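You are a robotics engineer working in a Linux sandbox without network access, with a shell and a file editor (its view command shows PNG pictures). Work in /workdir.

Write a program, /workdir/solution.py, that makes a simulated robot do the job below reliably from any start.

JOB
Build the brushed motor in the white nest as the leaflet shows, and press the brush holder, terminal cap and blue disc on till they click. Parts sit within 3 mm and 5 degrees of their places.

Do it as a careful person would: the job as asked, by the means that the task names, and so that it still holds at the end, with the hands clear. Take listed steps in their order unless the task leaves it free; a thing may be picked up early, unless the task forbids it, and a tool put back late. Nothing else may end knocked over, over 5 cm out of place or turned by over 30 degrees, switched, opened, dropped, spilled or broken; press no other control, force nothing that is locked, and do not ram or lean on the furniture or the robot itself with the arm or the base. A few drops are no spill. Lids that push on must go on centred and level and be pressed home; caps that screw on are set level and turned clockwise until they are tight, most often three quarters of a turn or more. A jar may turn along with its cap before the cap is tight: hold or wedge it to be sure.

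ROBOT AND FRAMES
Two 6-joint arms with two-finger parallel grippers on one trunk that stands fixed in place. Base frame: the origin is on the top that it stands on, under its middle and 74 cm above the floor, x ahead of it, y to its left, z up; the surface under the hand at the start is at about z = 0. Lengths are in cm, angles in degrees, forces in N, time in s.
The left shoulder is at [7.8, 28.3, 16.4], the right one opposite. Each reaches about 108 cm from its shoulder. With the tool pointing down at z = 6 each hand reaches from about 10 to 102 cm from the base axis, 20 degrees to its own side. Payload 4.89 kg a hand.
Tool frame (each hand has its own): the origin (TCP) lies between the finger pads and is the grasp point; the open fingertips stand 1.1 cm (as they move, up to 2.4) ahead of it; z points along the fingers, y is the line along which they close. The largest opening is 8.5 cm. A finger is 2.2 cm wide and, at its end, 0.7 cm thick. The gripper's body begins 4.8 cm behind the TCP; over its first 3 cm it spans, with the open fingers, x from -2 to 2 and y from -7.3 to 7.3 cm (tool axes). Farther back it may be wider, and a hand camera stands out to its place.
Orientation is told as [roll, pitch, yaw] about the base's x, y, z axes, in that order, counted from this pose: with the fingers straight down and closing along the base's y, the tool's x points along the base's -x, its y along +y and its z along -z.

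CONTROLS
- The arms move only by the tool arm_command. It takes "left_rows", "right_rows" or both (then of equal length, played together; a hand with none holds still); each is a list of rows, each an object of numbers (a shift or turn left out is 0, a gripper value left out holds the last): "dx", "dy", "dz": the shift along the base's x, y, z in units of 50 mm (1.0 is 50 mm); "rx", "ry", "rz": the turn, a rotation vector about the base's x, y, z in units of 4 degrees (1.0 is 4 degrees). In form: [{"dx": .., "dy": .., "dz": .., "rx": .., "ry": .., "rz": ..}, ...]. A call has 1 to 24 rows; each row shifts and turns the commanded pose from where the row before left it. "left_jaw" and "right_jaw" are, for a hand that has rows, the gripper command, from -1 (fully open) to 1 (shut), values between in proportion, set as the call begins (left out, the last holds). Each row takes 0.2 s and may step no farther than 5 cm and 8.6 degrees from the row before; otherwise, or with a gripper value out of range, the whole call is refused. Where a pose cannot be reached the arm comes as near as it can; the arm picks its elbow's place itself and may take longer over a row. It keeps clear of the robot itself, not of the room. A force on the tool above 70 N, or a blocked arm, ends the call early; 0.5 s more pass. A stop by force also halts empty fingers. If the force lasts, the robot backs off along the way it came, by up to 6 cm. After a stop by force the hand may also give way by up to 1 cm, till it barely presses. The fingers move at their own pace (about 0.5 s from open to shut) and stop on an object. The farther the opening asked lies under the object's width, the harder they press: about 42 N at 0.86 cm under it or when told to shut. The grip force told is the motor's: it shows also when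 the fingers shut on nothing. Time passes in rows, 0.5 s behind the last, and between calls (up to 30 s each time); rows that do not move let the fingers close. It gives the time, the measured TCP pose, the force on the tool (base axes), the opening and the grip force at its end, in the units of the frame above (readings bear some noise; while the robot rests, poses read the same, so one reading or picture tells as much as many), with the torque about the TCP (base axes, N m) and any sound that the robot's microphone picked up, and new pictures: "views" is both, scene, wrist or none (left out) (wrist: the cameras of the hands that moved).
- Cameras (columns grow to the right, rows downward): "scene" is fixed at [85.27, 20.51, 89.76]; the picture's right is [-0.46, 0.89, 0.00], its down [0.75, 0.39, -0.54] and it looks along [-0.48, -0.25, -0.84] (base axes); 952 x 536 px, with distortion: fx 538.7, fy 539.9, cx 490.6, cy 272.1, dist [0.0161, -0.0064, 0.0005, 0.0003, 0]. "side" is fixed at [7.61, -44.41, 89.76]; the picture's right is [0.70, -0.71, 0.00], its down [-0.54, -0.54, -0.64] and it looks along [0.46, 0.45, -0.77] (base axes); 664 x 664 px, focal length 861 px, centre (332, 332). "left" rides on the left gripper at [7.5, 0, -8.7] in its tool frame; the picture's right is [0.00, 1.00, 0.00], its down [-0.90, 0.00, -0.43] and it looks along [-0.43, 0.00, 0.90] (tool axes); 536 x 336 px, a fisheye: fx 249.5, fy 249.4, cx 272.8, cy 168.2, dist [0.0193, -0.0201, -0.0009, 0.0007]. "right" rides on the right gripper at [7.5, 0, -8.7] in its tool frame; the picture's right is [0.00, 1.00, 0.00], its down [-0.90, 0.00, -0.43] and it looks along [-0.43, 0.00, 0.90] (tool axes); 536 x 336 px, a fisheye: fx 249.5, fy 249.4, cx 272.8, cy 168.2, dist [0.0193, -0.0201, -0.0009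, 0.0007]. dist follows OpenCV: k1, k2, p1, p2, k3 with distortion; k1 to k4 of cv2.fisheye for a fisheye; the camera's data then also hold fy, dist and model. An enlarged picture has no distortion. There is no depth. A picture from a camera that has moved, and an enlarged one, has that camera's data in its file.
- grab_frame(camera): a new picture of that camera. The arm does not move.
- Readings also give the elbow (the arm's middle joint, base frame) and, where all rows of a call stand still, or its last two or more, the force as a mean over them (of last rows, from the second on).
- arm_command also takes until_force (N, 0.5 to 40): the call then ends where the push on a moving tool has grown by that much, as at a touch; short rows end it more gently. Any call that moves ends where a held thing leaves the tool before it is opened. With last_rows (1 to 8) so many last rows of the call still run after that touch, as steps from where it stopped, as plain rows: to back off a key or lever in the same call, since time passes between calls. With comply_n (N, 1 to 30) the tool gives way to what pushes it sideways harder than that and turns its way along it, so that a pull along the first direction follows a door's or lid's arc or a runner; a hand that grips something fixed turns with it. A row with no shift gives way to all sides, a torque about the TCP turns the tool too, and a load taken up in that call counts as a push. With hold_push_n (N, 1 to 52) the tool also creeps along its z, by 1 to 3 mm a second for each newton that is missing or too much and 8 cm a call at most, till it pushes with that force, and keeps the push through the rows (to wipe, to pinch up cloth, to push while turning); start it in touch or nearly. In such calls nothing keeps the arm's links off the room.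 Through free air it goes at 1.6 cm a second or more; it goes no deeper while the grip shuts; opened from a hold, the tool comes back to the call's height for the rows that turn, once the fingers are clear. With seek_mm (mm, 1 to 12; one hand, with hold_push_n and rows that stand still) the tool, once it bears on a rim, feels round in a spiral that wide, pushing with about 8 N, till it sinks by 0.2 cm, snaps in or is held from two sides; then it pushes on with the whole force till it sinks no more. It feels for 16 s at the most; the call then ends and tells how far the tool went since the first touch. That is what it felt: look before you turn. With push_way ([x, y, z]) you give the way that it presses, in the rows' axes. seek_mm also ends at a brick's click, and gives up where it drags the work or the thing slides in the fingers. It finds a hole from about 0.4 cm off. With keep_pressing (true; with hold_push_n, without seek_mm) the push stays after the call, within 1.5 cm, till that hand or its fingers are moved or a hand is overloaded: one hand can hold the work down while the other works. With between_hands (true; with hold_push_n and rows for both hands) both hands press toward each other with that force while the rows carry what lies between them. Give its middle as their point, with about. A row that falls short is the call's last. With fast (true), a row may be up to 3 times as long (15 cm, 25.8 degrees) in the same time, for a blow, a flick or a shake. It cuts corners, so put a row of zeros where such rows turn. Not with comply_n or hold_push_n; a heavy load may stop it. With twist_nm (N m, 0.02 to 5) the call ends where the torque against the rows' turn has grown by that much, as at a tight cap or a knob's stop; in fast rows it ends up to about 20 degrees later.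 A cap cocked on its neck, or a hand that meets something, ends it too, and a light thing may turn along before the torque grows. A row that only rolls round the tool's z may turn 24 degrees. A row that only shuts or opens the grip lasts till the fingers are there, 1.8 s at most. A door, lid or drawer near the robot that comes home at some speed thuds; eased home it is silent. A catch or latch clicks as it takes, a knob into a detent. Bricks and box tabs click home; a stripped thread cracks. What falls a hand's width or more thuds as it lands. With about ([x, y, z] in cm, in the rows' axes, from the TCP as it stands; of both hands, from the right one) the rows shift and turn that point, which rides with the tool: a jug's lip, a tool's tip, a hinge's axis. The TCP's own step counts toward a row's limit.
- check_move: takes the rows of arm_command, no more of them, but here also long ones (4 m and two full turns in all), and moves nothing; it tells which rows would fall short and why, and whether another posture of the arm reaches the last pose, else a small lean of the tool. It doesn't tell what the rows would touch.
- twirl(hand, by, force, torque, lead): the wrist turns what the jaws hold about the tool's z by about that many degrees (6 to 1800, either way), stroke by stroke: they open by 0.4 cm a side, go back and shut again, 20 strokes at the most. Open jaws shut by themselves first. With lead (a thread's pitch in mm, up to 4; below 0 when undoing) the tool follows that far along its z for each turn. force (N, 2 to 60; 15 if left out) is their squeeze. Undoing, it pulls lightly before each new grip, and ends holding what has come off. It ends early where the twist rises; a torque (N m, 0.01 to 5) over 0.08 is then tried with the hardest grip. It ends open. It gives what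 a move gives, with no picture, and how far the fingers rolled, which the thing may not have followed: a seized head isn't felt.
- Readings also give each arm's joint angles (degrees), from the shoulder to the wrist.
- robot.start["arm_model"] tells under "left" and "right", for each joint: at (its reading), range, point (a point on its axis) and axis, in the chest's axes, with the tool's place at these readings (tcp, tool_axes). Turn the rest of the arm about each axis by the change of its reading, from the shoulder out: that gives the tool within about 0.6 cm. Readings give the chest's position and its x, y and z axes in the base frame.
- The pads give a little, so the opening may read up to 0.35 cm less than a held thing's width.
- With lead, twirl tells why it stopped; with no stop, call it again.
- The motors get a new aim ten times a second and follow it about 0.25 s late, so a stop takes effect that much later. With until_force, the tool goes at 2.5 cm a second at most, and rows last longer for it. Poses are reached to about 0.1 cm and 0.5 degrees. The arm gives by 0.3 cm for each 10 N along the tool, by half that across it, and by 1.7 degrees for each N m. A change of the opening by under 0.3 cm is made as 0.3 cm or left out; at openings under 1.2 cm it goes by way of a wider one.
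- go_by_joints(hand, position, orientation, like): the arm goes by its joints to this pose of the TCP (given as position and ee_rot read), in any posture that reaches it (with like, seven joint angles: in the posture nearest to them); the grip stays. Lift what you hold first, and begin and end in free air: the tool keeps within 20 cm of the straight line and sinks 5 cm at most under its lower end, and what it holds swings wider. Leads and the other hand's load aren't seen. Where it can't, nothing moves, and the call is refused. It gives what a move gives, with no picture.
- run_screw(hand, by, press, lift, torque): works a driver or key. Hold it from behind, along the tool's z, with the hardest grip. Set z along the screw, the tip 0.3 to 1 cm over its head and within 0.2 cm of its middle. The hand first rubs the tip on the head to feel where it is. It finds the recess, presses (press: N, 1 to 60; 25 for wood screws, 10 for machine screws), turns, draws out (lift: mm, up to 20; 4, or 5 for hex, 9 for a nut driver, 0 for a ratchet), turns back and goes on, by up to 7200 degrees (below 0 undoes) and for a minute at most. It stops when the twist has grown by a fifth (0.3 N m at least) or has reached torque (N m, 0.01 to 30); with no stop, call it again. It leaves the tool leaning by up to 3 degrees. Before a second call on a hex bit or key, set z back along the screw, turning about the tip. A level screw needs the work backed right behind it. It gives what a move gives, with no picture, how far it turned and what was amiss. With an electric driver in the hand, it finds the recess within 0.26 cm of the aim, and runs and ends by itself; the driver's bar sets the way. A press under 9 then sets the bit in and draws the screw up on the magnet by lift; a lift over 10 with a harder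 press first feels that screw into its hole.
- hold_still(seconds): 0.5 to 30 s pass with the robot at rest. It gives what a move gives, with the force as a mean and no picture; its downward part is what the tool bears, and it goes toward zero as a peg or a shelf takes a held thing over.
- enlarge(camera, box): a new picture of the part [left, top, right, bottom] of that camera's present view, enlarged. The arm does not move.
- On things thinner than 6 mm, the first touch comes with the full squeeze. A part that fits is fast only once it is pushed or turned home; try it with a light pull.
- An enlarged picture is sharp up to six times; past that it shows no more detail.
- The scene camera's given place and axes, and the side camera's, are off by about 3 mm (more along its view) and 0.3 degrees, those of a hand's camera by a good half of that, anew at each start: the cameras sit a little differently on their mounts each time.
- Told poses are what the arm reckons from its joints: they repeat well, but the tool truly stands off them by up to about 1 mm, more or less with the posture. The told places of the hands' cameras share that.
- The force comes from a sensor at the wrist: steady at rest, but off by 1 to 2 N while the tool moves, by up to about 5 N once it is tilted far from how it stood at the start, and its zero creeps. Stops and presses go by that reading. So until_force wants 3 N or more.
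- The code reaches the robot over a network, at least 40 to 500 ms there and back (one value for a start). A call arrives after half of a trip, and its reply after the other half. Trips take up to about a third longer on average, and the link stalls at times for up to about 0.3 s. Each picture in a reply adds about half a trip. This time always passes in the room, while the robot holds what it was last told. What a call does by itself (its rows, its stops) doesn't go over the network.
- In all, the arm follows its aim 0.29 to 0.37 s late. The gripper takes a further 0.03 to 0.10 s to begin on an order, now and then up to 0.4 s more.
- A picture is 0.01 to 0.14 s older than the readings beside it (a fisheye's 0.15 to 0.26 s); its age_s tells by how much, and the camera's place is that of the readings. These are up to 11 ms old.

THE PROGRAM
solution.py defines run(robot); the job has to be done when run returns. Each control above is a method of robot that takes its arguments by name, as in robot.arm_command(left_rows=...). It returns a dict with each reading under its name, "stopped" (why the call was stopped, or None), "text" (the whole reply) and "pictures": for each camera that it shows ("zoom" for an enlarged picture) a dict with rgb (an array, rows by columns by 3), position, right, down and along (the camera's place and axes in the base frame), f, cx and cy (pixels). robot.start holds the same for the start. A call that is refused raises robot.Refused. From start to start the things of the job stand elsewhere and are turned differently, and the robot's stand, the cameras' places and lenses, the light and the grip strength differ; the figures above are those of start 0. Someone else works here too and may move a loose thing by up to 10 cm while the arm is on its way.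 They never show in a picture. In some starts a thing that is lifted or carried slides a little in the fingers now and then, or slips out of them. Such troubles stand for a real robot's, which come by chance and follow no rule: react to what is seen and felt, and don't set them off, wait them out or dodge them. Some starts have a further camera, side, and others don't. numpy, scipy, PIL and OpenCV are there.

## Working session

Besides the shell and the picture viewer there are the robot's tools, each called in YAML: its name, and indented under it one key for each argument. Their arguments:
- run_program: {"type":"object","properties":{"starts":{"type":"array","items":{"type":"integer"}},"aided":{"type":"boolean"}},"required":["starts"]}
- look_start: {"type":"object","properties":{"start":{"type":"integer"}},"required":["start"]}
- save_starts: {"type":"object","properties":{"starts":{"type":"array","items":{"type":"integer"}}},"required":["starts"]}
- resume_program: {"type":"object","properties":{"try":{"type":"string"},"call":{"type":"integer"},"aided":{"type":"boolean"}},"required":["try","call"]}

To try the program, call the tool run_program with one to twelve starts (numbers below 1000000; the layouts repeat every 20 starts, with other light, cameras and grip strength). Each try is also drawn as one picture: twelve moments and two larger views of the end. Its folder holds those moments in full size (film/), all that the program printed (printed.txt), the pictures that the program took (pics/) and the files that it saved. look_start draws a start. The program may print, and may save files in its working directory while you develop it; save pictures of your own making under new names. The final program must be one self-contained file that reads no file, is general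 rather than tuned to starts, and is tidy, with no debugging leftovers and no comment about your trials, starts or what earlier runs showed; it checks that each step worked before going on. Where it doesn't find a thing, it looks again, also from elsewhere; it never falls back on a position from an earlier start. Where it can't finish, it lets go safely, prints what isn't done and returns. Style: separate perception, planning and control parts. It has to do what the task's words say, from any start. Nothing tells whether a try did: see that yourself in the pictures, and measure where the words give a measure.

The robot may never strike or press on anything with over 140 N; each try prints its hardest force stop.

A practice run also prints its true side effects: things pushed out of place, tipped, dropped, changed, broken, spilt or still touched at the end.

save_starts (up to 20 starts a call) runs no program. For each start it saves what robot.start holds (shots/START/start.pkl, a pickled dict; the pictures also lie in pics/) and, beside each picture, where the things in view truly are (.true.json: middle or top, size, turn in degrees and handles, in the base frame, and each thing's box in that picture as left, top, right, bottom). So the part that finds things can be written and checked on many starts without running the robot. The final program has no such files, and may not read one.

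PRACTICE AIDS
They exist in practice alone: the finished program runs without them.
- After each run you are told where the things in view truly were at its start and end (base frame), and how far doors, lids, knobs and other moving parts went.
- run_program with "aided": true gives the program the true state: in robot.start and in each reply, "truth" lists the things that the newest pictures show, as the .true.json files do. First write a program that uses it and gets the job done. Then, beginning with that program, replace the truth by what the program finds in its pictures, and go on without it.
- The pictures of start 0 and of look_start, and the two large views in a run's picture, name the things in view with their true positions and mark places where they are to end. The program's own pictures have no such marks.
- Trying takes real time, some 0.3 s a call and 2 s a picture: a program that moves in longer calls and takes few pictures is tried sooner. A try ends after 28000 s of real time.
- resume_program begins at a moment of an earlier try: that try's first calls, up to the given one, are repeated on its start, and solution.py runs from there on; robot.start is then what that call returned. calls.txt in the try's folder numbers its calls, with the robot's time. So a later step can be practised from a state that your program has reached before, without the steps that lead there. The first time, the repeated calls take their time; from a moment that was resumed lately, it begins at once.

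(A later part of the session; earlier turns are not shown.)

```bash
cd /workdir && cat src/p5_job.py; cat dev_log.py dev_tip.py lg.sh ed.py summ.py
```

```text
# ======================================================================================
# The job: one part after the other, each step checked
# ======================================================================================

SEATED = 0.2  # a part that stands less than this over its seat is home
ATTEMPTS = 10  # for each part


class Assembly:
    """Builds the motor with one arm at a time, while the other waits out of the way."""

    def __init__(self, robot):
        self.arm, self.idle = Arm(robot, "right"), Arm(robot, "left")
        self.scene = Scene()
        self.load = None  # the part in the hand and its pose in the tool's frame
        self.taken_from = None  # where the tool would put that part back, if it has to

    # ---- getting about

    def park(self, arm):
        arm.follow(arc_path(arm, 140 * SIDES[arm.side], 52), 4.8, rest_between=False)

    def change_arms(self):
        self.park(self.arm)
        self.arm, self.idle = self.idle, self.arm
        self.arm.follow(arc_path(self.arm, *arm_polar(self.arm, [32, 0, 0])), 4.8, rest_between=False)
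        if self.arm.nest is None and not self.calibrate(self.scene.fixtures[NEST]):
            self.arm.nest = self.idle.nest

    def travel(self, goal, then=(), **options):
        """Takes a clear way to the goal if the arm reaches it and the poses after it."""
        points, leave_out = hand_points(self.arm.opening), ()
        if self.load:
            part, held = self.load
            points, leave_out = np.vstack([points, held.to_outer(part.hull)]), (part,)
        for path in routes(self.arm, Obstacles(self.scene, leave_out), self.arm.aim, goal, points):
            if self.arm.can_follow([*path, *then]):
                self.arm.follow(path, **options)
                self.arm.tare()
                return True
        return False

    def rise(self):
        """Lifts the hand clear and points it straight down."""
        above = self.arm.aim.at_height(max(self.arm.aim.p[2], HOVER))
        self.arm.follow([above], step=3.0)
        if above.tilt < 178:
            self.travel(straightened(above))

    # ---- looking

    def survey(self, wanted, least_views=1):
        """Looks over the bench from place after place until the things are found; returns the views."""
        views = []
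        for goal in lookouts(self.arm):
            path = [pulled_in(self.arm, self.arm.aim.at_height(max(goal.p[2], self.arm.aim.p[2])))]
            path += glide(self.arm, path[0], goal)
            if self.arm.can_follow(path):
                self.arm.follow(path)
                views.append(self.arm.look_around())
                self.scene.take_in(views[-1])
            if len(views) >= least_views and set(wanted) <= set(self.scene.places(SURE)):
                break
        return views

    def search_for(self, part):
        """Looks for a missing part; if it stands nowhere, it may have tipped over."""
        views = self.survey([part])
        if part not in self.scene.places(SURE):
            for view in views:
                self.scene.take_in_fallen(view, part)

    def calibrate(self, nest):
        """Measures the nest and the camera's mount; returns whether the nest was there."""
        views = [self.arm.look_at(nest.p + 2 * UP, 6.5)
                 for goal in calibration_poses(self.arm, self.scene, nest) if self.travel(goal)]
        result = calibrate(views, nest, self.scene.built)
        if result:
            self.arm.mount_error, self.arm.nest = result
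        return bool(result)

    def find_nest(self):
        self.survey((NEST, *LEAFLET_ORDER), least_views=4)
        for _ in range(3):
            nest = self.scene.places(SURE).get(NEST)
            if nest and self.calibrate(nest):
                self.scene.fixtures[NEST] = self.arm.nest
                return
            if nest:
                self.scene.doubt(NEST, nest)
            self.survey([NEST])
        raise Trouble("the nest was not found")

    def examine(self, part, guess, reach):
        """The pose of a part from a close view, or None if it is not there."""
        pose = recognise(self.arm.look_at_part(part, guess, reach), part, guess, reach)
        if pose:
            self.scene.confirm(part, pose)
        return pose

    def inspect(self, part):
        """The pose of the part on the motor, or None if it is not there."""
        seat = self.arm.seat(part)
        others = motor_bodies(self.arm.nest, self.scene.built)
        for goal in inspection_poses(self.arm):
            if apart(self.arm.aim, goal) + abs(wrap(self.arm.aim.yaw - goal.yaw)) > 1:
                if not self.travel(goal):
                    continue
            view = self.arm.look_at(seat.p + part.height * UP, 4.0)
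            for heights in ([0], np.arange(0.3, part.entry - part.seat + 0.2, 0.3)):
                pose, support = measure_on_motor(view, part, seat, others, heights)
                if support > 0.5:
                    return measure_turn(view, part, pose) or pose
        return None

    # ---- taking a part

    def hover_over(self, part, pose, turn_known):
        """Brings a hand over the part; returns its pose for the grasp, or None if none gets at it."""
        opening = part.width(pose) + SPARE_OPENING
        for may_change in (True, False):
            for grasp in grasps(self.arm, self.scene, part, pose, turn_known):
                if self.travel(grasp.at_height(HOVER), [grasp], opening=opening):
                    return grasp
            if not (may_change and grasps(self.idle, self.scene, part, pose, turn_known)):
                return None
            self.change_arms()

    def approach(self, part):
        """Finds the part on the bench, wherever it has got to; returns its pose."""
        searched = False
        for _ in range(8):
            if not searched and part not in self.scene.places(SURE):
                self.search_for(part)
                searched = True
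            guess = self.scene.places().get(part)
            if guess is None:
                break
            if self.hover_over(part, guess, turn_known=False):
                pose = self.examine(part, guess, 1.0)
                if pose:
                    return pose
                self.rise()
                self.scene.doubt(part, guess)
                self.scene.take_in(self.arm.look_around())
            else:
                self.scene.doubt(part, guess)
        raise Trouble("it was not found where a hand can get at it")

    def grip(self, part, pose):
        """Closes the fingers on the part, after a last look at it."""
        grasp = self.hover_over(part, pose, turn_known=True)
        if grasp is None:
            raise Trouble("no hand can get at it")
        arm = self.arm
        arm.follow([grasp.at_height(pose.to_outer(part.hull)[:, 2].max() + 3.5)], step=3.0)
        seen = self.examine(part, pose, 0.5)
        if seen is None or seen.R[:, 2] @ pose.R[:, 2] < 0.9:
            raise Trouble("it was not as it had been seen")
        shift = (part.middle(seen) - part.middle(pose)) * [1, 1, 0]
        grasp = grasp.shifted(shift)
        arm.follow([grasp.at_height(arm.aim.p[2] - 0.6)])
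        if arm.feel_to(grasp, 5):
            raise Trouble("the fingers met something on their way down")
        arm.set_opening(0)
        if not -0.4 < arm.opening - part.width(pose) < 0.2:
            raise Trouble("the fingers did not get it")
        # The pads turn a lying part parallel to themselves.
        self.load = part, arm.pose.inverse() @ (seen if seen.upright else pose.shifted(shift))
        self.check_load()
        self.taken_from = arm.pose

    def holds_load(self):
        return self.load is not None and self.arm.opening > self.load[0].grip[0] - 0.4

    def check_load(self):
        """Measures how the part now sits in the fingers."""
        part, held = self.load
        if not self.holds_load():
            raise Trouble("it slipped out of the fingers")
        view = self.arm.look_at_part(part, self.arm.pose @ held, 1.0)
        held, support = measure_held(view, part, held)
        if support < 0.3:
            raise Trouble("it could not be made out in the fingers")
        turned = measure_turn(view, part, view.hand @ held)
        self.load = part, view.hand.inverse() @ turned if turned else held
        return self.load[1]

    def stand_up(self):
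        """Sets the fallen part in the hand on its foot, where the bench is free."""
        for tool in put_downs(self.arm, self.scene, *self.load):
            above = tool.at_height(HOVER)
            if self.travel(above, [tool, above, straightened(above)], step=3.0):
                self.arm.follow([tool.shifted(1.5 * UP)], step=2.0)
                self.arm.feel_to(tool, 4)
                self.scene.forget(self.load[0])
                self.let_go()
                return self.scene.take_in(self.arm.look_around())
        raise Trouble("there was no room to stand it up")

    def take(self, part):
        """Takes the part from the bench; all but the rotor are first stood up if they have fallen."""
        for _ in range(4):
            pose = self.approach(part)
            self.grip(part, pose)
            if pose.upright or part is ROTOR:
                return
            self.stand_up()
        raise Trouble("it would not stand")

    # ---- fitting a part

    def carry(self):
        """Brings the part over the motor; returns its pose there when it is seated."""
        part, held = self.load
        for seat in seats(self.arm, self.scene, part, held):
            above = seat @ Pose((part.entry + 1.0 - part.seat) * UP)
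            if self.travel(above @ held.inverse(), [seat @ held.inverse()], step=3.0):
                return seat
        raise Trouble("there was no way to the nest")

    def height_over(self, seat):
        """How high the part in the hand is over its seat."""
        if not self.holds_load():
            raise Trouble("it slipped out of the fingers")
        return (self.arm.pose @ self.load[1]).p[2] - seat.p[2]

    def lower(self, seat):
        """Lines the part up with the motor and lets it down until it has found its way in."""
        part = self.load[0]
        for _ in range(3):
            held = self.check_load()
            above = (seat @ held.inverse()).shifted((part.entry + 0.3 - part.seat) * UP)
            self.arm.follow([above.shifted(0.7 * UP), above], step=1.0)
            bottom = deepest(part, seat, held)
            self.arm.feel_to(bottom, 8)
            if self.height_over(seat) > part.caught:
                self.arm.seek()
                if self.arm.pose.p[2] < bottom.p[2]:
                    self.arm.follow([self.arm.aim.at_height(bottom.p[2])], step=1.0)
            if self.height_over(seat) <= part.caught:
                self.taken_from = None
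                return
            self.arm.ease_off()
            self.arm.follow([self.arm.aim.at_height(above.p[2] + 0.7)], step=1.0)
        raise Trouble("it did not find its way in")

    def square_up(self, seat):
        """Turns the part in the hand until it lies as in its seat."""
        part = self.load[0]
        for _ in range(3 if part.marks else 0):
            error = part.misturn(self.arm.pose @ self.check_load(), seat)
            if abs(error) < 1.5:
                break
            self.arm.follow([self.arm.aim.turned(error * UP)])

    def press(self, forces, floor):
        """Presses harder and harder until the part has clicked, or the tool is at the floor."""
        for force in forces:
            if self.has_clicked() or self.arm.pose.p[2] < floor:
                break
            self.arm.push(force)

    def has_clicked(self):
        return self.arm.clicks + self.idle.clicks > 0

    def let_go(self):
        self.arm.ease_off()
        self.arm.release()
        self.load = self.taken_from = None
        self.rise()

    def press_in_grip(self, seat):
        """Finishes with a part that has found its way in, and lets go of it."""
        part = self.load[0]
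        self.square_up(seat)
        if part.clicks:
            self.press((15, 25, 35, 45), (seat @ self.load[1].inverse()).p[2] - 0.15)
        self.let_go()

    def press_from_above(self, part, height):
        """Presses with the fingertips on the top of a part that is not yet home."""
        for tool in press_poses(self.arm, self.scene, part):
            if self.travel(tool.at_height(HOVER), [tool], opening=part.press[0]):
                self.arm.follow([tool.shifted((height + 0.8) * UP)], step=2.0)
                self.arm.feel_to(tool.shifted(-0.5 * UP), 8)
                self.press((20, 30, 40, 52) if part.clicks else (12,), tool.p[2] - 0.4)
                self.arm.ease_off()
                return self.rise()
        raise Trouble("there was no way to press on it")

    def free_hand(self, part):
        """Sets down what the hand still carries, where it came from, and lifts the hand clear."""
        self.arm.ease_off()
        if self.holds_load() and self.taken_from:
            self.travel(self.taken_from.shifted((3.5 if part is ROTOR else 1) * UP), step=3.0)
            self.arm.feel_to(self.taken_from.shifted(-UP), 5)
        self.let_go()

    def advance(self, part, pose):
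        """Does what the part needs next, given its pose on the motor; returns False if nothing."""
        if pose is None:
            self.take(part)
            seat = self.carry()
            self.lower(seat)
            self.press_in_grip(seat)
            return True
        seat = self.arm.seat(part)
        height, misturn = pose.p[2] - seat.p[2], part.misturn(pose, seat)
        loose = part.clicks and not self.has_clicked()
        perched = loose and height > part.caught + SEATED
        if perched or (abs(misturn) > 3 and part is not DISC):
            seat = Pose(seat.p, turn(misturn * UP) @ pose.R)
            self.grip(part, pose)
            self.taken_from = None
            if perched:
                self.lower(seat)
            self.press_in_grip(seat)
        elif loose or height > SEATED:
            self.press_from_above(part, height)
        else:
            return False
        return True

    def fit(self, part):
        """Fits the part; after a mishap it goes on from wherever the part is then."""
        self.arm.clicks = self.idle.clicks = 0
        pose = None
        for _ in range(ATTEMPTS):
            try:
                if not self.advance(part, pose):
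                    self.scene.built.append(part)
                    return
            except Trouble as trouble:
                print(f"The {part.name} needs another attempt: {trouble}.")
                far_from_motor = apart(self.arm.aim, self.arm.nest) > 6
                self.free_hand(part)
                self.scene.take_in(self.arm.look_around())
                if pose is None and far_from_motor and part in self.scene.places():
                    continue
            pose = self.inspect(part)
        raise Trouble(f"the {part.name} could not be fitted")

    def build(self):
        self.park(self.idle)
        self.find_nest()
        for part in LEAFLET_ORDER:
            self.fit(part)


def run(robot):
    assembly = Assembly(robot)
    try:
        assembly.build()
    except Trouble as trouble:
        print(f"Stopped: {trouble}.")
    missing = [part.name for part in LEAFLET_ORDER if part not in assembly.scene.built]
    print(f"Not done: {', '.join(missing)}." if missing else "The motor is built.")
import pickle as _pk, time as _tm
_LOG=[]; _OUT=[]
def _say(*a): _OUT.append(' '.join(str(x) for x in a))
def _f(v,n=2): return '['+' '.join(f'{x:.{n}f}' for x in v)+']'
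def _vd(v): return dict(rgb=cv2.imencode('.png',v.rgb)[1],f=v.focus,c=v.centre,told=(v.told_camera.p,v.told_camera.R),cam=(v.camera.p,v.camera.R),hand=(v.hand.p,v.hand.R),opening=v.opening)
def _wrapm(name):
    fn=globals()[name]
    def w(view,part,guess,*a):
        r=fn(view,part,guess,*a)
        if view.focus>420 and part is not NEST:
            p,s=r; d=p.p-guess.p
            _say(f'#{len(_LOG)}',name[8:],part.name,_f(p.p),'d',_f(d),'rot',_f(turn_between(guess.R,p.R),1),f'sup {s:.2f}',f'like {likeness(view,part.colours,p.p,CELL)[1].max():.2f}' if name=='measure_standing' else '')
            _LOG.append(dict(kind=name,part=part.name,view=_vd(view),guess=(guess.p,guess.R),pose=(p.p,p.R),support=s))
        return r
    globals()[name]=w
for _n in ('measure_standing','measure_held','measure_on_motor'): _wrapm(_n)
_mt=measure_turn
def measure_turn(view,part,pose):
    r=_mt(view,part,pose)
    if part.marks: _OUT[-1]+=' turn '+str(r and round(wrap(r.yaw,360/part.marks[-1]),1))
    return r
_cal=calibrate
def calibrate(views,nest,built):
    r=_cal(views,nest,built)
    _LOG.append(dict(kind='cal',views=[_vd(v) for v in views],nest=(nest.p,nest.R),built=[p.name for p in built]))
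    _say(f'#{len(_LOG)-1} cal',len(views),r and (_f(r[0].p),_f(turn_between(np.eye(3),r[0].R)),_f(r[1].p),round(r[1].yaw,2),round(r[1].tilt,2))); return r
_ti=Scene.take_in
def _take(self,view):
    _ti(self,view); _LOG.append(dict(kind='wide',view=_vd(view))); _say(f'#{len(_LOG)-1} wide',_f(view.hand.p,0))
Scene.take_in=_take
_cmd=Arm.command
def _command(self,rows,opening=None,**o):
    r=_cmd(self,rows,opening,**o); t=self.reading['text']; h=[l for l in t.splitlines() if 'heard' in l]
    if r or o or h or opening==0: _say(f"   t{self.reading['time']:.0f}",self.side[0],_f(self.pose.p),f'yaw {self.pose.yaw:.0f} o {self.opening}','F',_f(self.force,1),{k:v for k,v in o.items() if k!='push_way'} or '',(r or '')[:90],*h)
    return r
Arm.command=_command
_print=print
def print(*a): _say('>>',*a)
_run=run
def run(robot):
    t0=_tm.time()
    try: _run(robot)
    finally:
        _print(' | '.join(l[3:] for l in _OUT if l.startswith('>>') and ':' in l)[:400]); _say('real',round(_tm.time()-t0)); open('log.txt','w').write('\n'.join(_OUT)+'\n'); _pk.dump(_LOG,open('log.pkl','wb'))
_rec=recognise
def recognise(view,part,guess,reach):
    r=_rec(view,part,guess,reach)
    if not guess.upright:
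        _LOG.append(dict(kind='fallen',part=part.name,view=_vd(view),guess=(guess.p,guess.R),pose=((r or guess).p,(r or guess).R),support=_LAST[0]))
        _say(f'#{len(_LOG)-1} fallen',part.name,_f(part.middle(guess),1),f't{guess.tilt:.0f} y{wrap(guess.yaw):.0f} ->',r and f'{_f(part.middle(r),1)} t{r.tilt:.0f} y{wrap(r.yaw):.0f}',f'sup {_LAST[0]:.2f}')
    return r
_LAST=[0]; _mf=measure_fallen
def measure_fallen(*a):
    r=_mf(*a); _LAST[0]=r[1]; return r
_sf=Assembly.search_for
def _search_for(self,part):
    _sf(self,part); _say('  found',*[f'{s.score:.2f}@{_f(s.pose.p[:2] if s.pose.upright else part.middle(s.pose)[:2],0)}t{s.pose.tilt:.0f}' for s in sorted((s for s in self.scene.sightings if s.part is part),key=lambda s:-s.score)[:8]])
Assembly.search_for=_search_for
# experiment: each part is let fall once, tilted, on its way to the nest
KEY={'can':'motor can','flux sleeve':'sleeve','magnet ring':'magnet','rotor':'rotor','brush holder':'brush','terminal cap':'terminal','blue disc':'disc'}
def _truth(robot,part):
    for cam in ('scene','right','left'):
        T=robot.grab_frame(camera=cam).get('truth') or []
        T=T.items() if isinstance(T,dict) else [(t['name'],t) for t in T]
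        r=[t for n,t in T if KEY[part.name] in n]
        if r: return {k:r[0][k] for k in ('centre','yaw','tilt') if k in r[0]}
_carry=Assembly.carry; _DONE=set(); _RNG=[]
def _tip(self):
    part=self.load[0]; arm=self.arm
    if not _RNG: _RNG.append(np.random.default_rng(int(abs(arm.robot.start['right_position'][0]*100))+SEED))
    rng=_RNG[0]
    if part in _DONE or part.name not in WHICH: return _carry(self)
    _DONE.add(part)
    up=arm.aim.at_height(20); arm.follow([up],step=3.0)
    tilt={CAN:75,SLEEVE:75,MAGNET:72,ROTOR:25}.get(part,rng.uniform(70,85))
    held=self.load[1]; ob=Obstacles(self.scene,(part,)); pts=np.vstack([hand_points(6.0),held.to_outer(part.hull*[3,3,1])])
    ch=[]
    for sh in grid(16,4,heading(0),heading(90)):
        pl=arm.aim.at_height(0).p+sh
        for yaw in (-50,0,50):
            t=Pose(pl,tool_axes(arm_polar(arm,pl)[0]+yaw,tilt)); ch.append((t.shifted(((rng.uniform(1,5) if part.clicks else .3)-lowest(t,pts))*UP),rng.uniform(0,.3)+abs(np.linalg.norm(pl[:2]-arm.nest.p[:2])-15)/20))
    for t in best_first(arm,ob,ch,pts):
        if self.travel(t.at_height(HOVER),[t],step=3.0):
            arm.follow([t]); arm.release(); arm.command([row()]*6); self.load=None; self.rise(); arm.set_opening(0)
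            _say('DROP',part.name,_truth(arm.robot,part)); raise Trouble('dropped')
    return _carry(self)
Assembly.carry=_tip
SEED=0
WHICH=('rotor','brush holder','terminal cap','blue disc')
#!/bin/bash
# compact log: lg.sh RUN START [from] [n]
grep -v "on_motor.*sup 0\.[0-3]\| wide \| cal " runs/$1_start$2/log.txt | sed -E "s/ rot \[0.0 0.0 -?0.0\]//; s/\{'until_force': /{uf/; s/stopped in row.*asked.*/STOP/; s/'hold_push_n': /hp/" | tail -n +${3:-1} | head -${4:-200} | cut -c1-170
def sub(f,a,b):
    f={'1':'src/p1_model.py','2':'src/p2_perception.py','3':'src/p3_planning.py','4':'src/p4_control.py','5':'src/p5_job.py'}.get(str(f),f)
    s=open(f).read(); assert s.count(a)==1,(f,a,s.count(a)); open(f,'w').write(s.replace(a,b))
def between(f,a,b,new):
    f={'1':'src/p1_model.py','2':'src/p2_perception.py','3':'src/p3_planning.py','4':'src/p4_control.py','5':'src/p5_job.py'}.get(str(f),f)
    s=open(f).read(); assert s.count(a)==1,(f,a,s.count(a)); i=s.index(a); j=s.index(b,i+1) if b else len(s); open(f,'w').write(s[:i]+new+s[j:])
import glob,sys,re
for d in sorted(glob.glob(f'runs/{sys.argv[1]}*'),key=lambda d:int(d.split('start')[1])):
    L=open(d+'/log.txt').read().splitlines(); o=[]
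    sup=lambda k:min([float(re.search(r'sup (\S+)',l)[1]) for l in L if k in l and 'sup' in l] or [9])
    snaps=[(re.search(r"push_n': (\d+)",l) or [0,'-'])[1] for l in L if 'snap' in l]
    turns=[l.split()[-1] for l in L if 'on_motor' in l and 'turn' in l]
    slides=[(l.split()[2],re.search(r' d (\[.*?\]) rot (\[.*?\])',l).groups()) for l in L if ' held ' in l and 'sup' in l and (abs(float(re.search(r' d \[\S+ \S+ (\S+)\]',l)[1]))>.15 or abs(float(re.search(r'rot \[\S+ (\S+)',l)[1]))>1.2)]
    print(d.split('start')[1],'seek',sum('seek_mm' in l for l in L),'snap',*snaps,'turn',*turns,'held',sup(' held '),'mot',sup('on_motor'),'cal',sum(' cal ' in l for l in L),'wide',sum(' wide ' in l for l in L),'thud',sum('thud' in l for l in L),L[-1],slides or '')
```

View /workdir/start0/pics/000_scene.png

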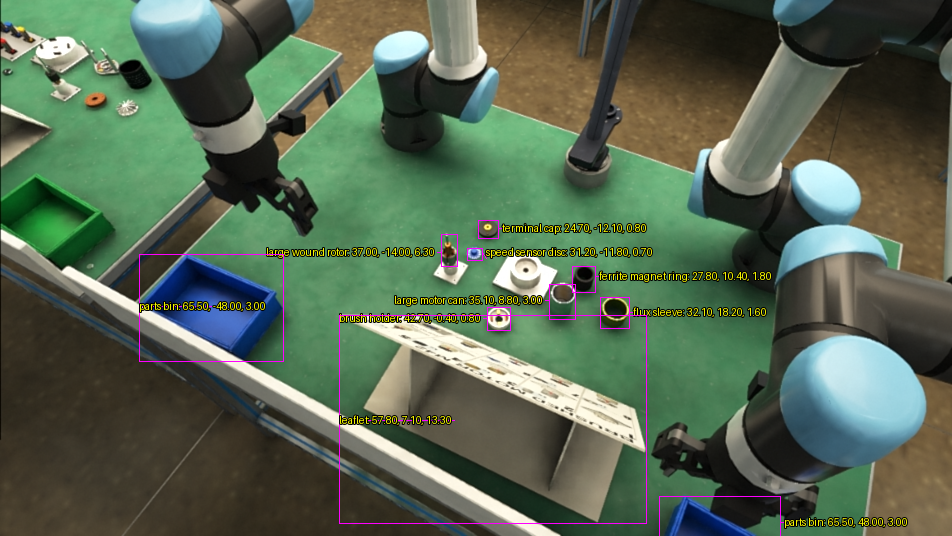

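```bash
cd /workdir && ls runs | tail -30; ls pics | head -50; ./lg.sh 017 15 | tail -32; nproc
```

```text
016_start3
017_start10
017_start11
017_start12
017_start13
017_start14
017_start15
017_start4
017_start5
017_start6
017_start7
017_start8
017_start9
018_start12
018_start13
018_start14
018_start16
018_start8
018_start9
019_start2
019_start5
019_start9
020_start5
021_start2
021_start5
021_start9
022_start12
022_start3
022_start7
022_start9
m.png
#29 held brush holder [-0.02 -0.01 2.75] d [-0.01 0.00 -0.00] rot [-0.0 -0.2 -0.0] sup 0.79  turn 89.8
   t183 r [12.05 5.09 11.67] yaw 90 o 4.2 F [-1.8 -4.2 16.0] {hp15} 
   t185 r [12.05 5.08 11.66] yaw 90 o 4.2 F [-1.7 -2.2 25.0] {hp25} 
   t187 r [12.00 5.05 11.58] yaw 90 o 4.2 F [-3.4 -5.9 34.0] {hp35}  heard: snap
#30 on_motor brush holder [12.03 5.00 8.83] d [-0.01 -0.04 0.03] sup 0.88  turn 89.8
#32 standing terminal cap [25.21 -27.66 0.00] d [-0.02 -0.19 0.00] sup 0.97 like 1.00 turn 15.7
#33 standing terminal cap [25.21 -27.65 0.00] d [0.00 0.01 0.00] sup 0.96 like 1.00 turn 15.6
   t258 l [25.22 -27.63 2.57] yaw 16 o 5.72 F [-0.7 -0.3 0.5] {uf5} 
   t260 l [25.22 -27.63 2.59] yaw 16 o 4.2 F [-1.6 -0.2 0.1]  
#34 held terminal cap [0.05 -0.04 2.61] d [0.03 -0.02 0.02] rot [0.0 -0.4 0.0] sup 0.93  turn 15.6
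#35 held terminal cap [0.05 -0.03 2.61] d [0.00 0.01 -0.01] rot [0.1 0.1 0.0] sup 0.93  turn 89.7
   t271 l [12.06 4.85 12.82] yaw -90 o 4.2 F [-1.9 0.7 1.6] {uf8} STOP
#36 held terminal cap [0.04 -0.02 2.63] d [-0.02 0.01 0.02] rot [0.1 -0.2 0.0] sup 0.82  turn 89.9
   t274 l [12.06 4.81 12.80] yaw -90 o 4.2 F [-3.4 3.4 14.1] {hp15} 
   t276 l [12.05 4.81 12.79] yaw -90 o 4.2 F [-3.2 3.7 24.7] {hp25} 
   t278 l [12.02 4.84 12.66] yaw -90 o 4.2 F [-4.2 5.2 32.6] {hp35}  heard: snap
#37 on_motor terminal cap [12.04 5.01 10.15] d [-0.03 0.05 0.05] sup 0.92  turn 89.9
#38 standing blue disc [0.06 11.70 0.00] d [-0.14 -0.16 0.00] sup 0.81 like 0.98 turn -0.6
#39 standing blue disc [0.07 11.69 0.00] d [0.01 -0.01 0.00] sup 0.83 like 0.98 turn -0.6
   t293 l [0.02 11.73 2.83] yaw -90 o 2.64 F [0.0 -0.5 0.0] {uf5} 
   t294 l [0.02 11.72 2.84] yaw -90 o 1.16 F [-0.5 -1.0 -0.3]  
#40 held blue disc [0.01 0.03 2.79] d [0.04 -0.02 -0.05] rot [-0.0 0.0 0.0] sup 0.87  turn -1.0
#41 held blue disc [0.00 0.02 2.82] d [-0.01 -0.01 0.03] rot [-0.0 0.2 0.0] sup 0.84  turn 0.2
   t301 l [12.04 4.99 15.50] yaw -71 o 1.16 F [-1.0 0.8 0.6] {uf8} STOP
   t319 l [11.90 4.45 14.95] yaw -72 o 1.16 F [-0.1 3.2 7.1] {hp8, 'seek_mm': 5} 
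#42 held blue disc [0.02 0.03 2.79] d [0.02 0.01 -0.03] rot [0.0 0.6 -0.0] sup 0.90  turn -1.0
   t321 l [11.92 4.43 14.91] yaw -72 o 1.16 F [0.0 3.9 14.4] {hp15} 
   t323 l [11.94 4.50 14.90] yaw -72 o 1.16 F [-0.2 5.5 26.0] {hp25} 
   t325 l [12.00 4.51 14.78] yaw -72 o 1.16 F [-0.1 7.1 34.0] {hp35}  heard: snap
#43 on_motor blue disc [12.00 4.99 11.93] d [-0.06 0.04 0.03] sup 0.74  turn -2.2
>> The motor is built.
real 2180
2
```

```bash
cd /workdir && ./lg.sh 017 7 | tail -30 | head -28; echo; ./lg.sh 017 12 | tail -30 | head -28; ls runs/017_start7; cat runs/017_start7/printed.txt | head -30
```

```text
#28 held brush holder [-0.22 -0.03 2.77] d [0.00 -0.00 -0.01] rot [0.1 0.1 -0.0] sup 0.90  turn -88.4
   t198 r [37.08 -5.19 11.71] yaw 88 o 4.21 F [-0.8 -0.3 0.5] {uf8} STOP
#29 held brush holder [-0.22 -0.03 2.78] d [-0.01 -0.00 0.02] rot [0.0 -0.1 -0.0] sup 0.83  turn -89.9
   t200 r [37.09 -5.18 11.69] yaw 88 o 4.21 F [-3.7 -3.3 15.8] {hp15} 
   t202 r [37.09 -5.19 11.68] yaw 88 o 4.21 F [-4.6 -1.5 25.7] {hp25} 
   t204 r [37.01 -5.19 11.59] yaw 88 o 4.21 F [-4.4 -3.3 33.1] {hp35}  heard: snap
#30 on_motor brush holder [37.09 -5.06 8.80] d [-0.01 -0.05 0.00] sup 0.90  turn 89.6
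#32 standing terminal cap [27.73 -34.30 0.00] d [-0.24 -0.16 0.00] sup 0.89 like 1.00 turn -84.2
#33 standing terminal cap [27.72 -34.31 0.00] d [-0.01 -0.01 0.00] sup 0.96 like 1.00 turn -84.4
   t284 l [27.70 -34.35 2.62] yaw -84 o 5.73 F [-0.3 -0.4 0.4] {uf5} 
   t285 l [27.69 -34.35 2.63] yaw -84 o 4.21 F [-0.4 -0.2 0.7]  
#34 held terminal cap [0.07 0.01 2.62] d [0.04 -0.03 -0.01] rot [0.1 -0.2 0.0] sup 0.90  turn -84.5
#35 held terminal cap [0.06 0.01 2.64] d [-0.01 0.01 0.02] rot [0.0 0.1 0.0] sup 0.94  turn -89.8
   t297 l [37.05 -5.16 12.86] yaw -89 o 4.21 F [-0.8 -0.4 1.3] {uf8} STOP
#36 held terminal cap [0.04 0.02 2.63] d [-0.01 0.01 -0.01] rot [0.1 -0.2 0.0] sup 0.84  turn -89.9
   t299 l [37.02 -5.19 12.75] yaw -89 o 4.21 F [-3.7 3.0 15.0] {hp15}  heard: snap
#37 on_motor terminal cap [37.07 -5.11 10.10] d [0.01 -0.05 0.00] sup 0.95  turn -89.7
#38 standing blue disc [25.50 6.65 0.00] d [-0.33 -0.15 0.00] sup 0.74 like 0.98 turn -1.6
#39 standing blue disc [25.47 6.64 0.00] d [-0.02 -0.01 0.00] sup 0.84 like 0.97 turn -1.1
   t315 l [25.48 6.60 2.87] yaw -75 o 2.76 F [-0.5 -0.3 0.4] {uf5} 
   t316 l [25.47 6.60 2.87] yaw -75 o 1.2 F [-0.4 -0.6 0.3]  
#40 held blue disc [0.05 0.02 2.84] d [0.01 0.03 -0.03] rot [-0.1 0.2 0.0] sup 0.86  turn -1.8
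#41 held blue disc [0.04 0.03 2.85] d [-0.01 0.01 0.01] rot [0.0 0.1 0.0] sup 0.84  turn 0.2
   t325 l [37.08 -5.10 14.90] yaw -73 o 1.2 F [-0.2 -0.1 1.5] {uf8} STOP
#42 held blue disc [0.05 0.03 2.83] d [0.01 0.00 -0.02] rot [-0.0 -0.1 0.0] sup 0.86  turn 0.4
   t328 l [37.10 -5.13 14.88] yaw -73 o 1.2 F [-2.3 1.6 14.7] {hp15} 
   t330 l [37.08 -5.14 14.76] yaw -73 o 1.2 F [-2.8 1.0 22.9] {hp25}  heard: snap
#43 on_motor blue disc [37.09 -5.07 11.93] d [0.02 -0.01 0.03] sup 0.71  turn 0.1

#28 held brush holder [0.17 0.04 2.77] d [-0.01 -0.00 0.01] sup 0.89  turn -89.1
   t180 r [32.01 10.07 11.71] yaw 89 o 4.2 F [1.0 -0.4 2.2] {uf8} STOP
#29 held brush holder [0.16 0.04 2.77] d [-0.01 0.00 0.00] rot [0.0 -0.2 -0.0] sup 0.80  turn 89.8
   t182 r [32.01 10.07 11.69] yaw 88 o 4.2 F [-1.6 -3.2 15.3] {hp15} 
   t184 r [32.01 10.05 11.60] yaw 89 o 4.2 F [-2.8 -6.1 24.4] {hp25}  heard: snap
#30 on_motor brush holder [31.90 9.91 8.82] d [-0.02 -0.01 0.02] sup 0.92  turn 89.3
#31 standing terminal cap [15.88 6.72 0.00] d [0.12 0.03 0.00] sup 0.94 like 1.00 turn 68.4
#32 standing terminal cap [15.89 6.71 0.00] d [0.02 -0.01 0.00] sup 0.94 like 1.00 turn 68.4
   t198 r [15.94 6.66 2.57] yaw 68 o 5.68 F [1.0 -0.2 -0.2] {uf5} 
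   t200 r [15.91 6.70 2.61] yaw 69 o 4.2 F [0.4 -0.5 0.9]  
#33 held terminal cap [-0.00 0.06 2.60] d [-0.00 0.06 -0.02] rot [-0.3 -0.5 -0.0] sup 0.88  turn 68.3
#34 held terminal cap [-0.01 0.06 2.60] d [-0.01 -0.00 0.01] rot [0.0 -0.2 0.0] sup 0.95  turn -90.0
   t210 r [32.02 9.94 12.81] yaw -270 o 4.2 F [0.0 -1.0 2.3] {uf8} STOP
#35 held terminal cap [-0.03 0.06 2.62] d [-0.02 -0.00 0.01] rot [-0.0 -1.0 -0.0] sup 0.85  turn 90.0
   t212 r [32.00 9.95 12.72] yaw -270 o 4.2 F [-1.7 -3.6 15.3] {hp15}  heard: snap
#36 on_motor terminal cap [31.89 9.90 10.10] d [-0.03 -0.02 -0.00] sup 0.93  turn 90.0
#37 standing blue disc [22.22 15.00 0.00] d [0.21 0.06 0.00] sup 0.81 like 0.98 turn -5.8
#38 standing blue disc [22.19 14.98 0.00] d [-0.03 -0.02 0.00] sup 0.88 like 0.97 turn -5.8
   t227 r [22.23 14.98 2.81] yaw 75 o 2.64 F [0.5 -0.5 -0.1] {uf5} 
   t228 r [22.23 14.98 2.81] yaw 75 o 1.16 F [0.5 -0.4 0.0]  
#39 held blue disc [0.02 0.06 2.78] d [0.01 0.03 -0.03] rot [0.0 0.1 0.0] sup 0.93  turn -5.5
#40 held blue disc [0.02 0.06 2.78] d [-0.00 0.00 -0.00] rot [-0.0 -0.1 0.0] sup 0.91  turn -0.6
   t236 r [31.99 9.89 14.82] yaw 63 o 1.16 F [1.1 -0.8 0.6] {uf8} STOP
#41 held blue disc [0.03 0.06 2.77] d [0.01 0.00 -0.02] sup 0.92  turn -0.1
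   t238 r [32.02 9.96 14.80] yaw 63 o 1.16 F [-0.7 -3.5 16.3] {hp15} 
   t240 r [32.01 9.96 14.78] yaw 63 o 1.16 F [0.1 -3.6 25.0] {hp25} 
   t241 r [31.99 9.94 14.52] yaw 63 o 1.16 F [-3.8 -3.0 35.1] {hp35}  heard: snap
#42 on_motor blue disc [31.88 9.90 11.89] d [-0.04 -0.02 -0.01] sup 0.87  turn 2.5
calls.txt
film
film.png
log.pkl
log.txt
pics
printed.txt
solution.py
```

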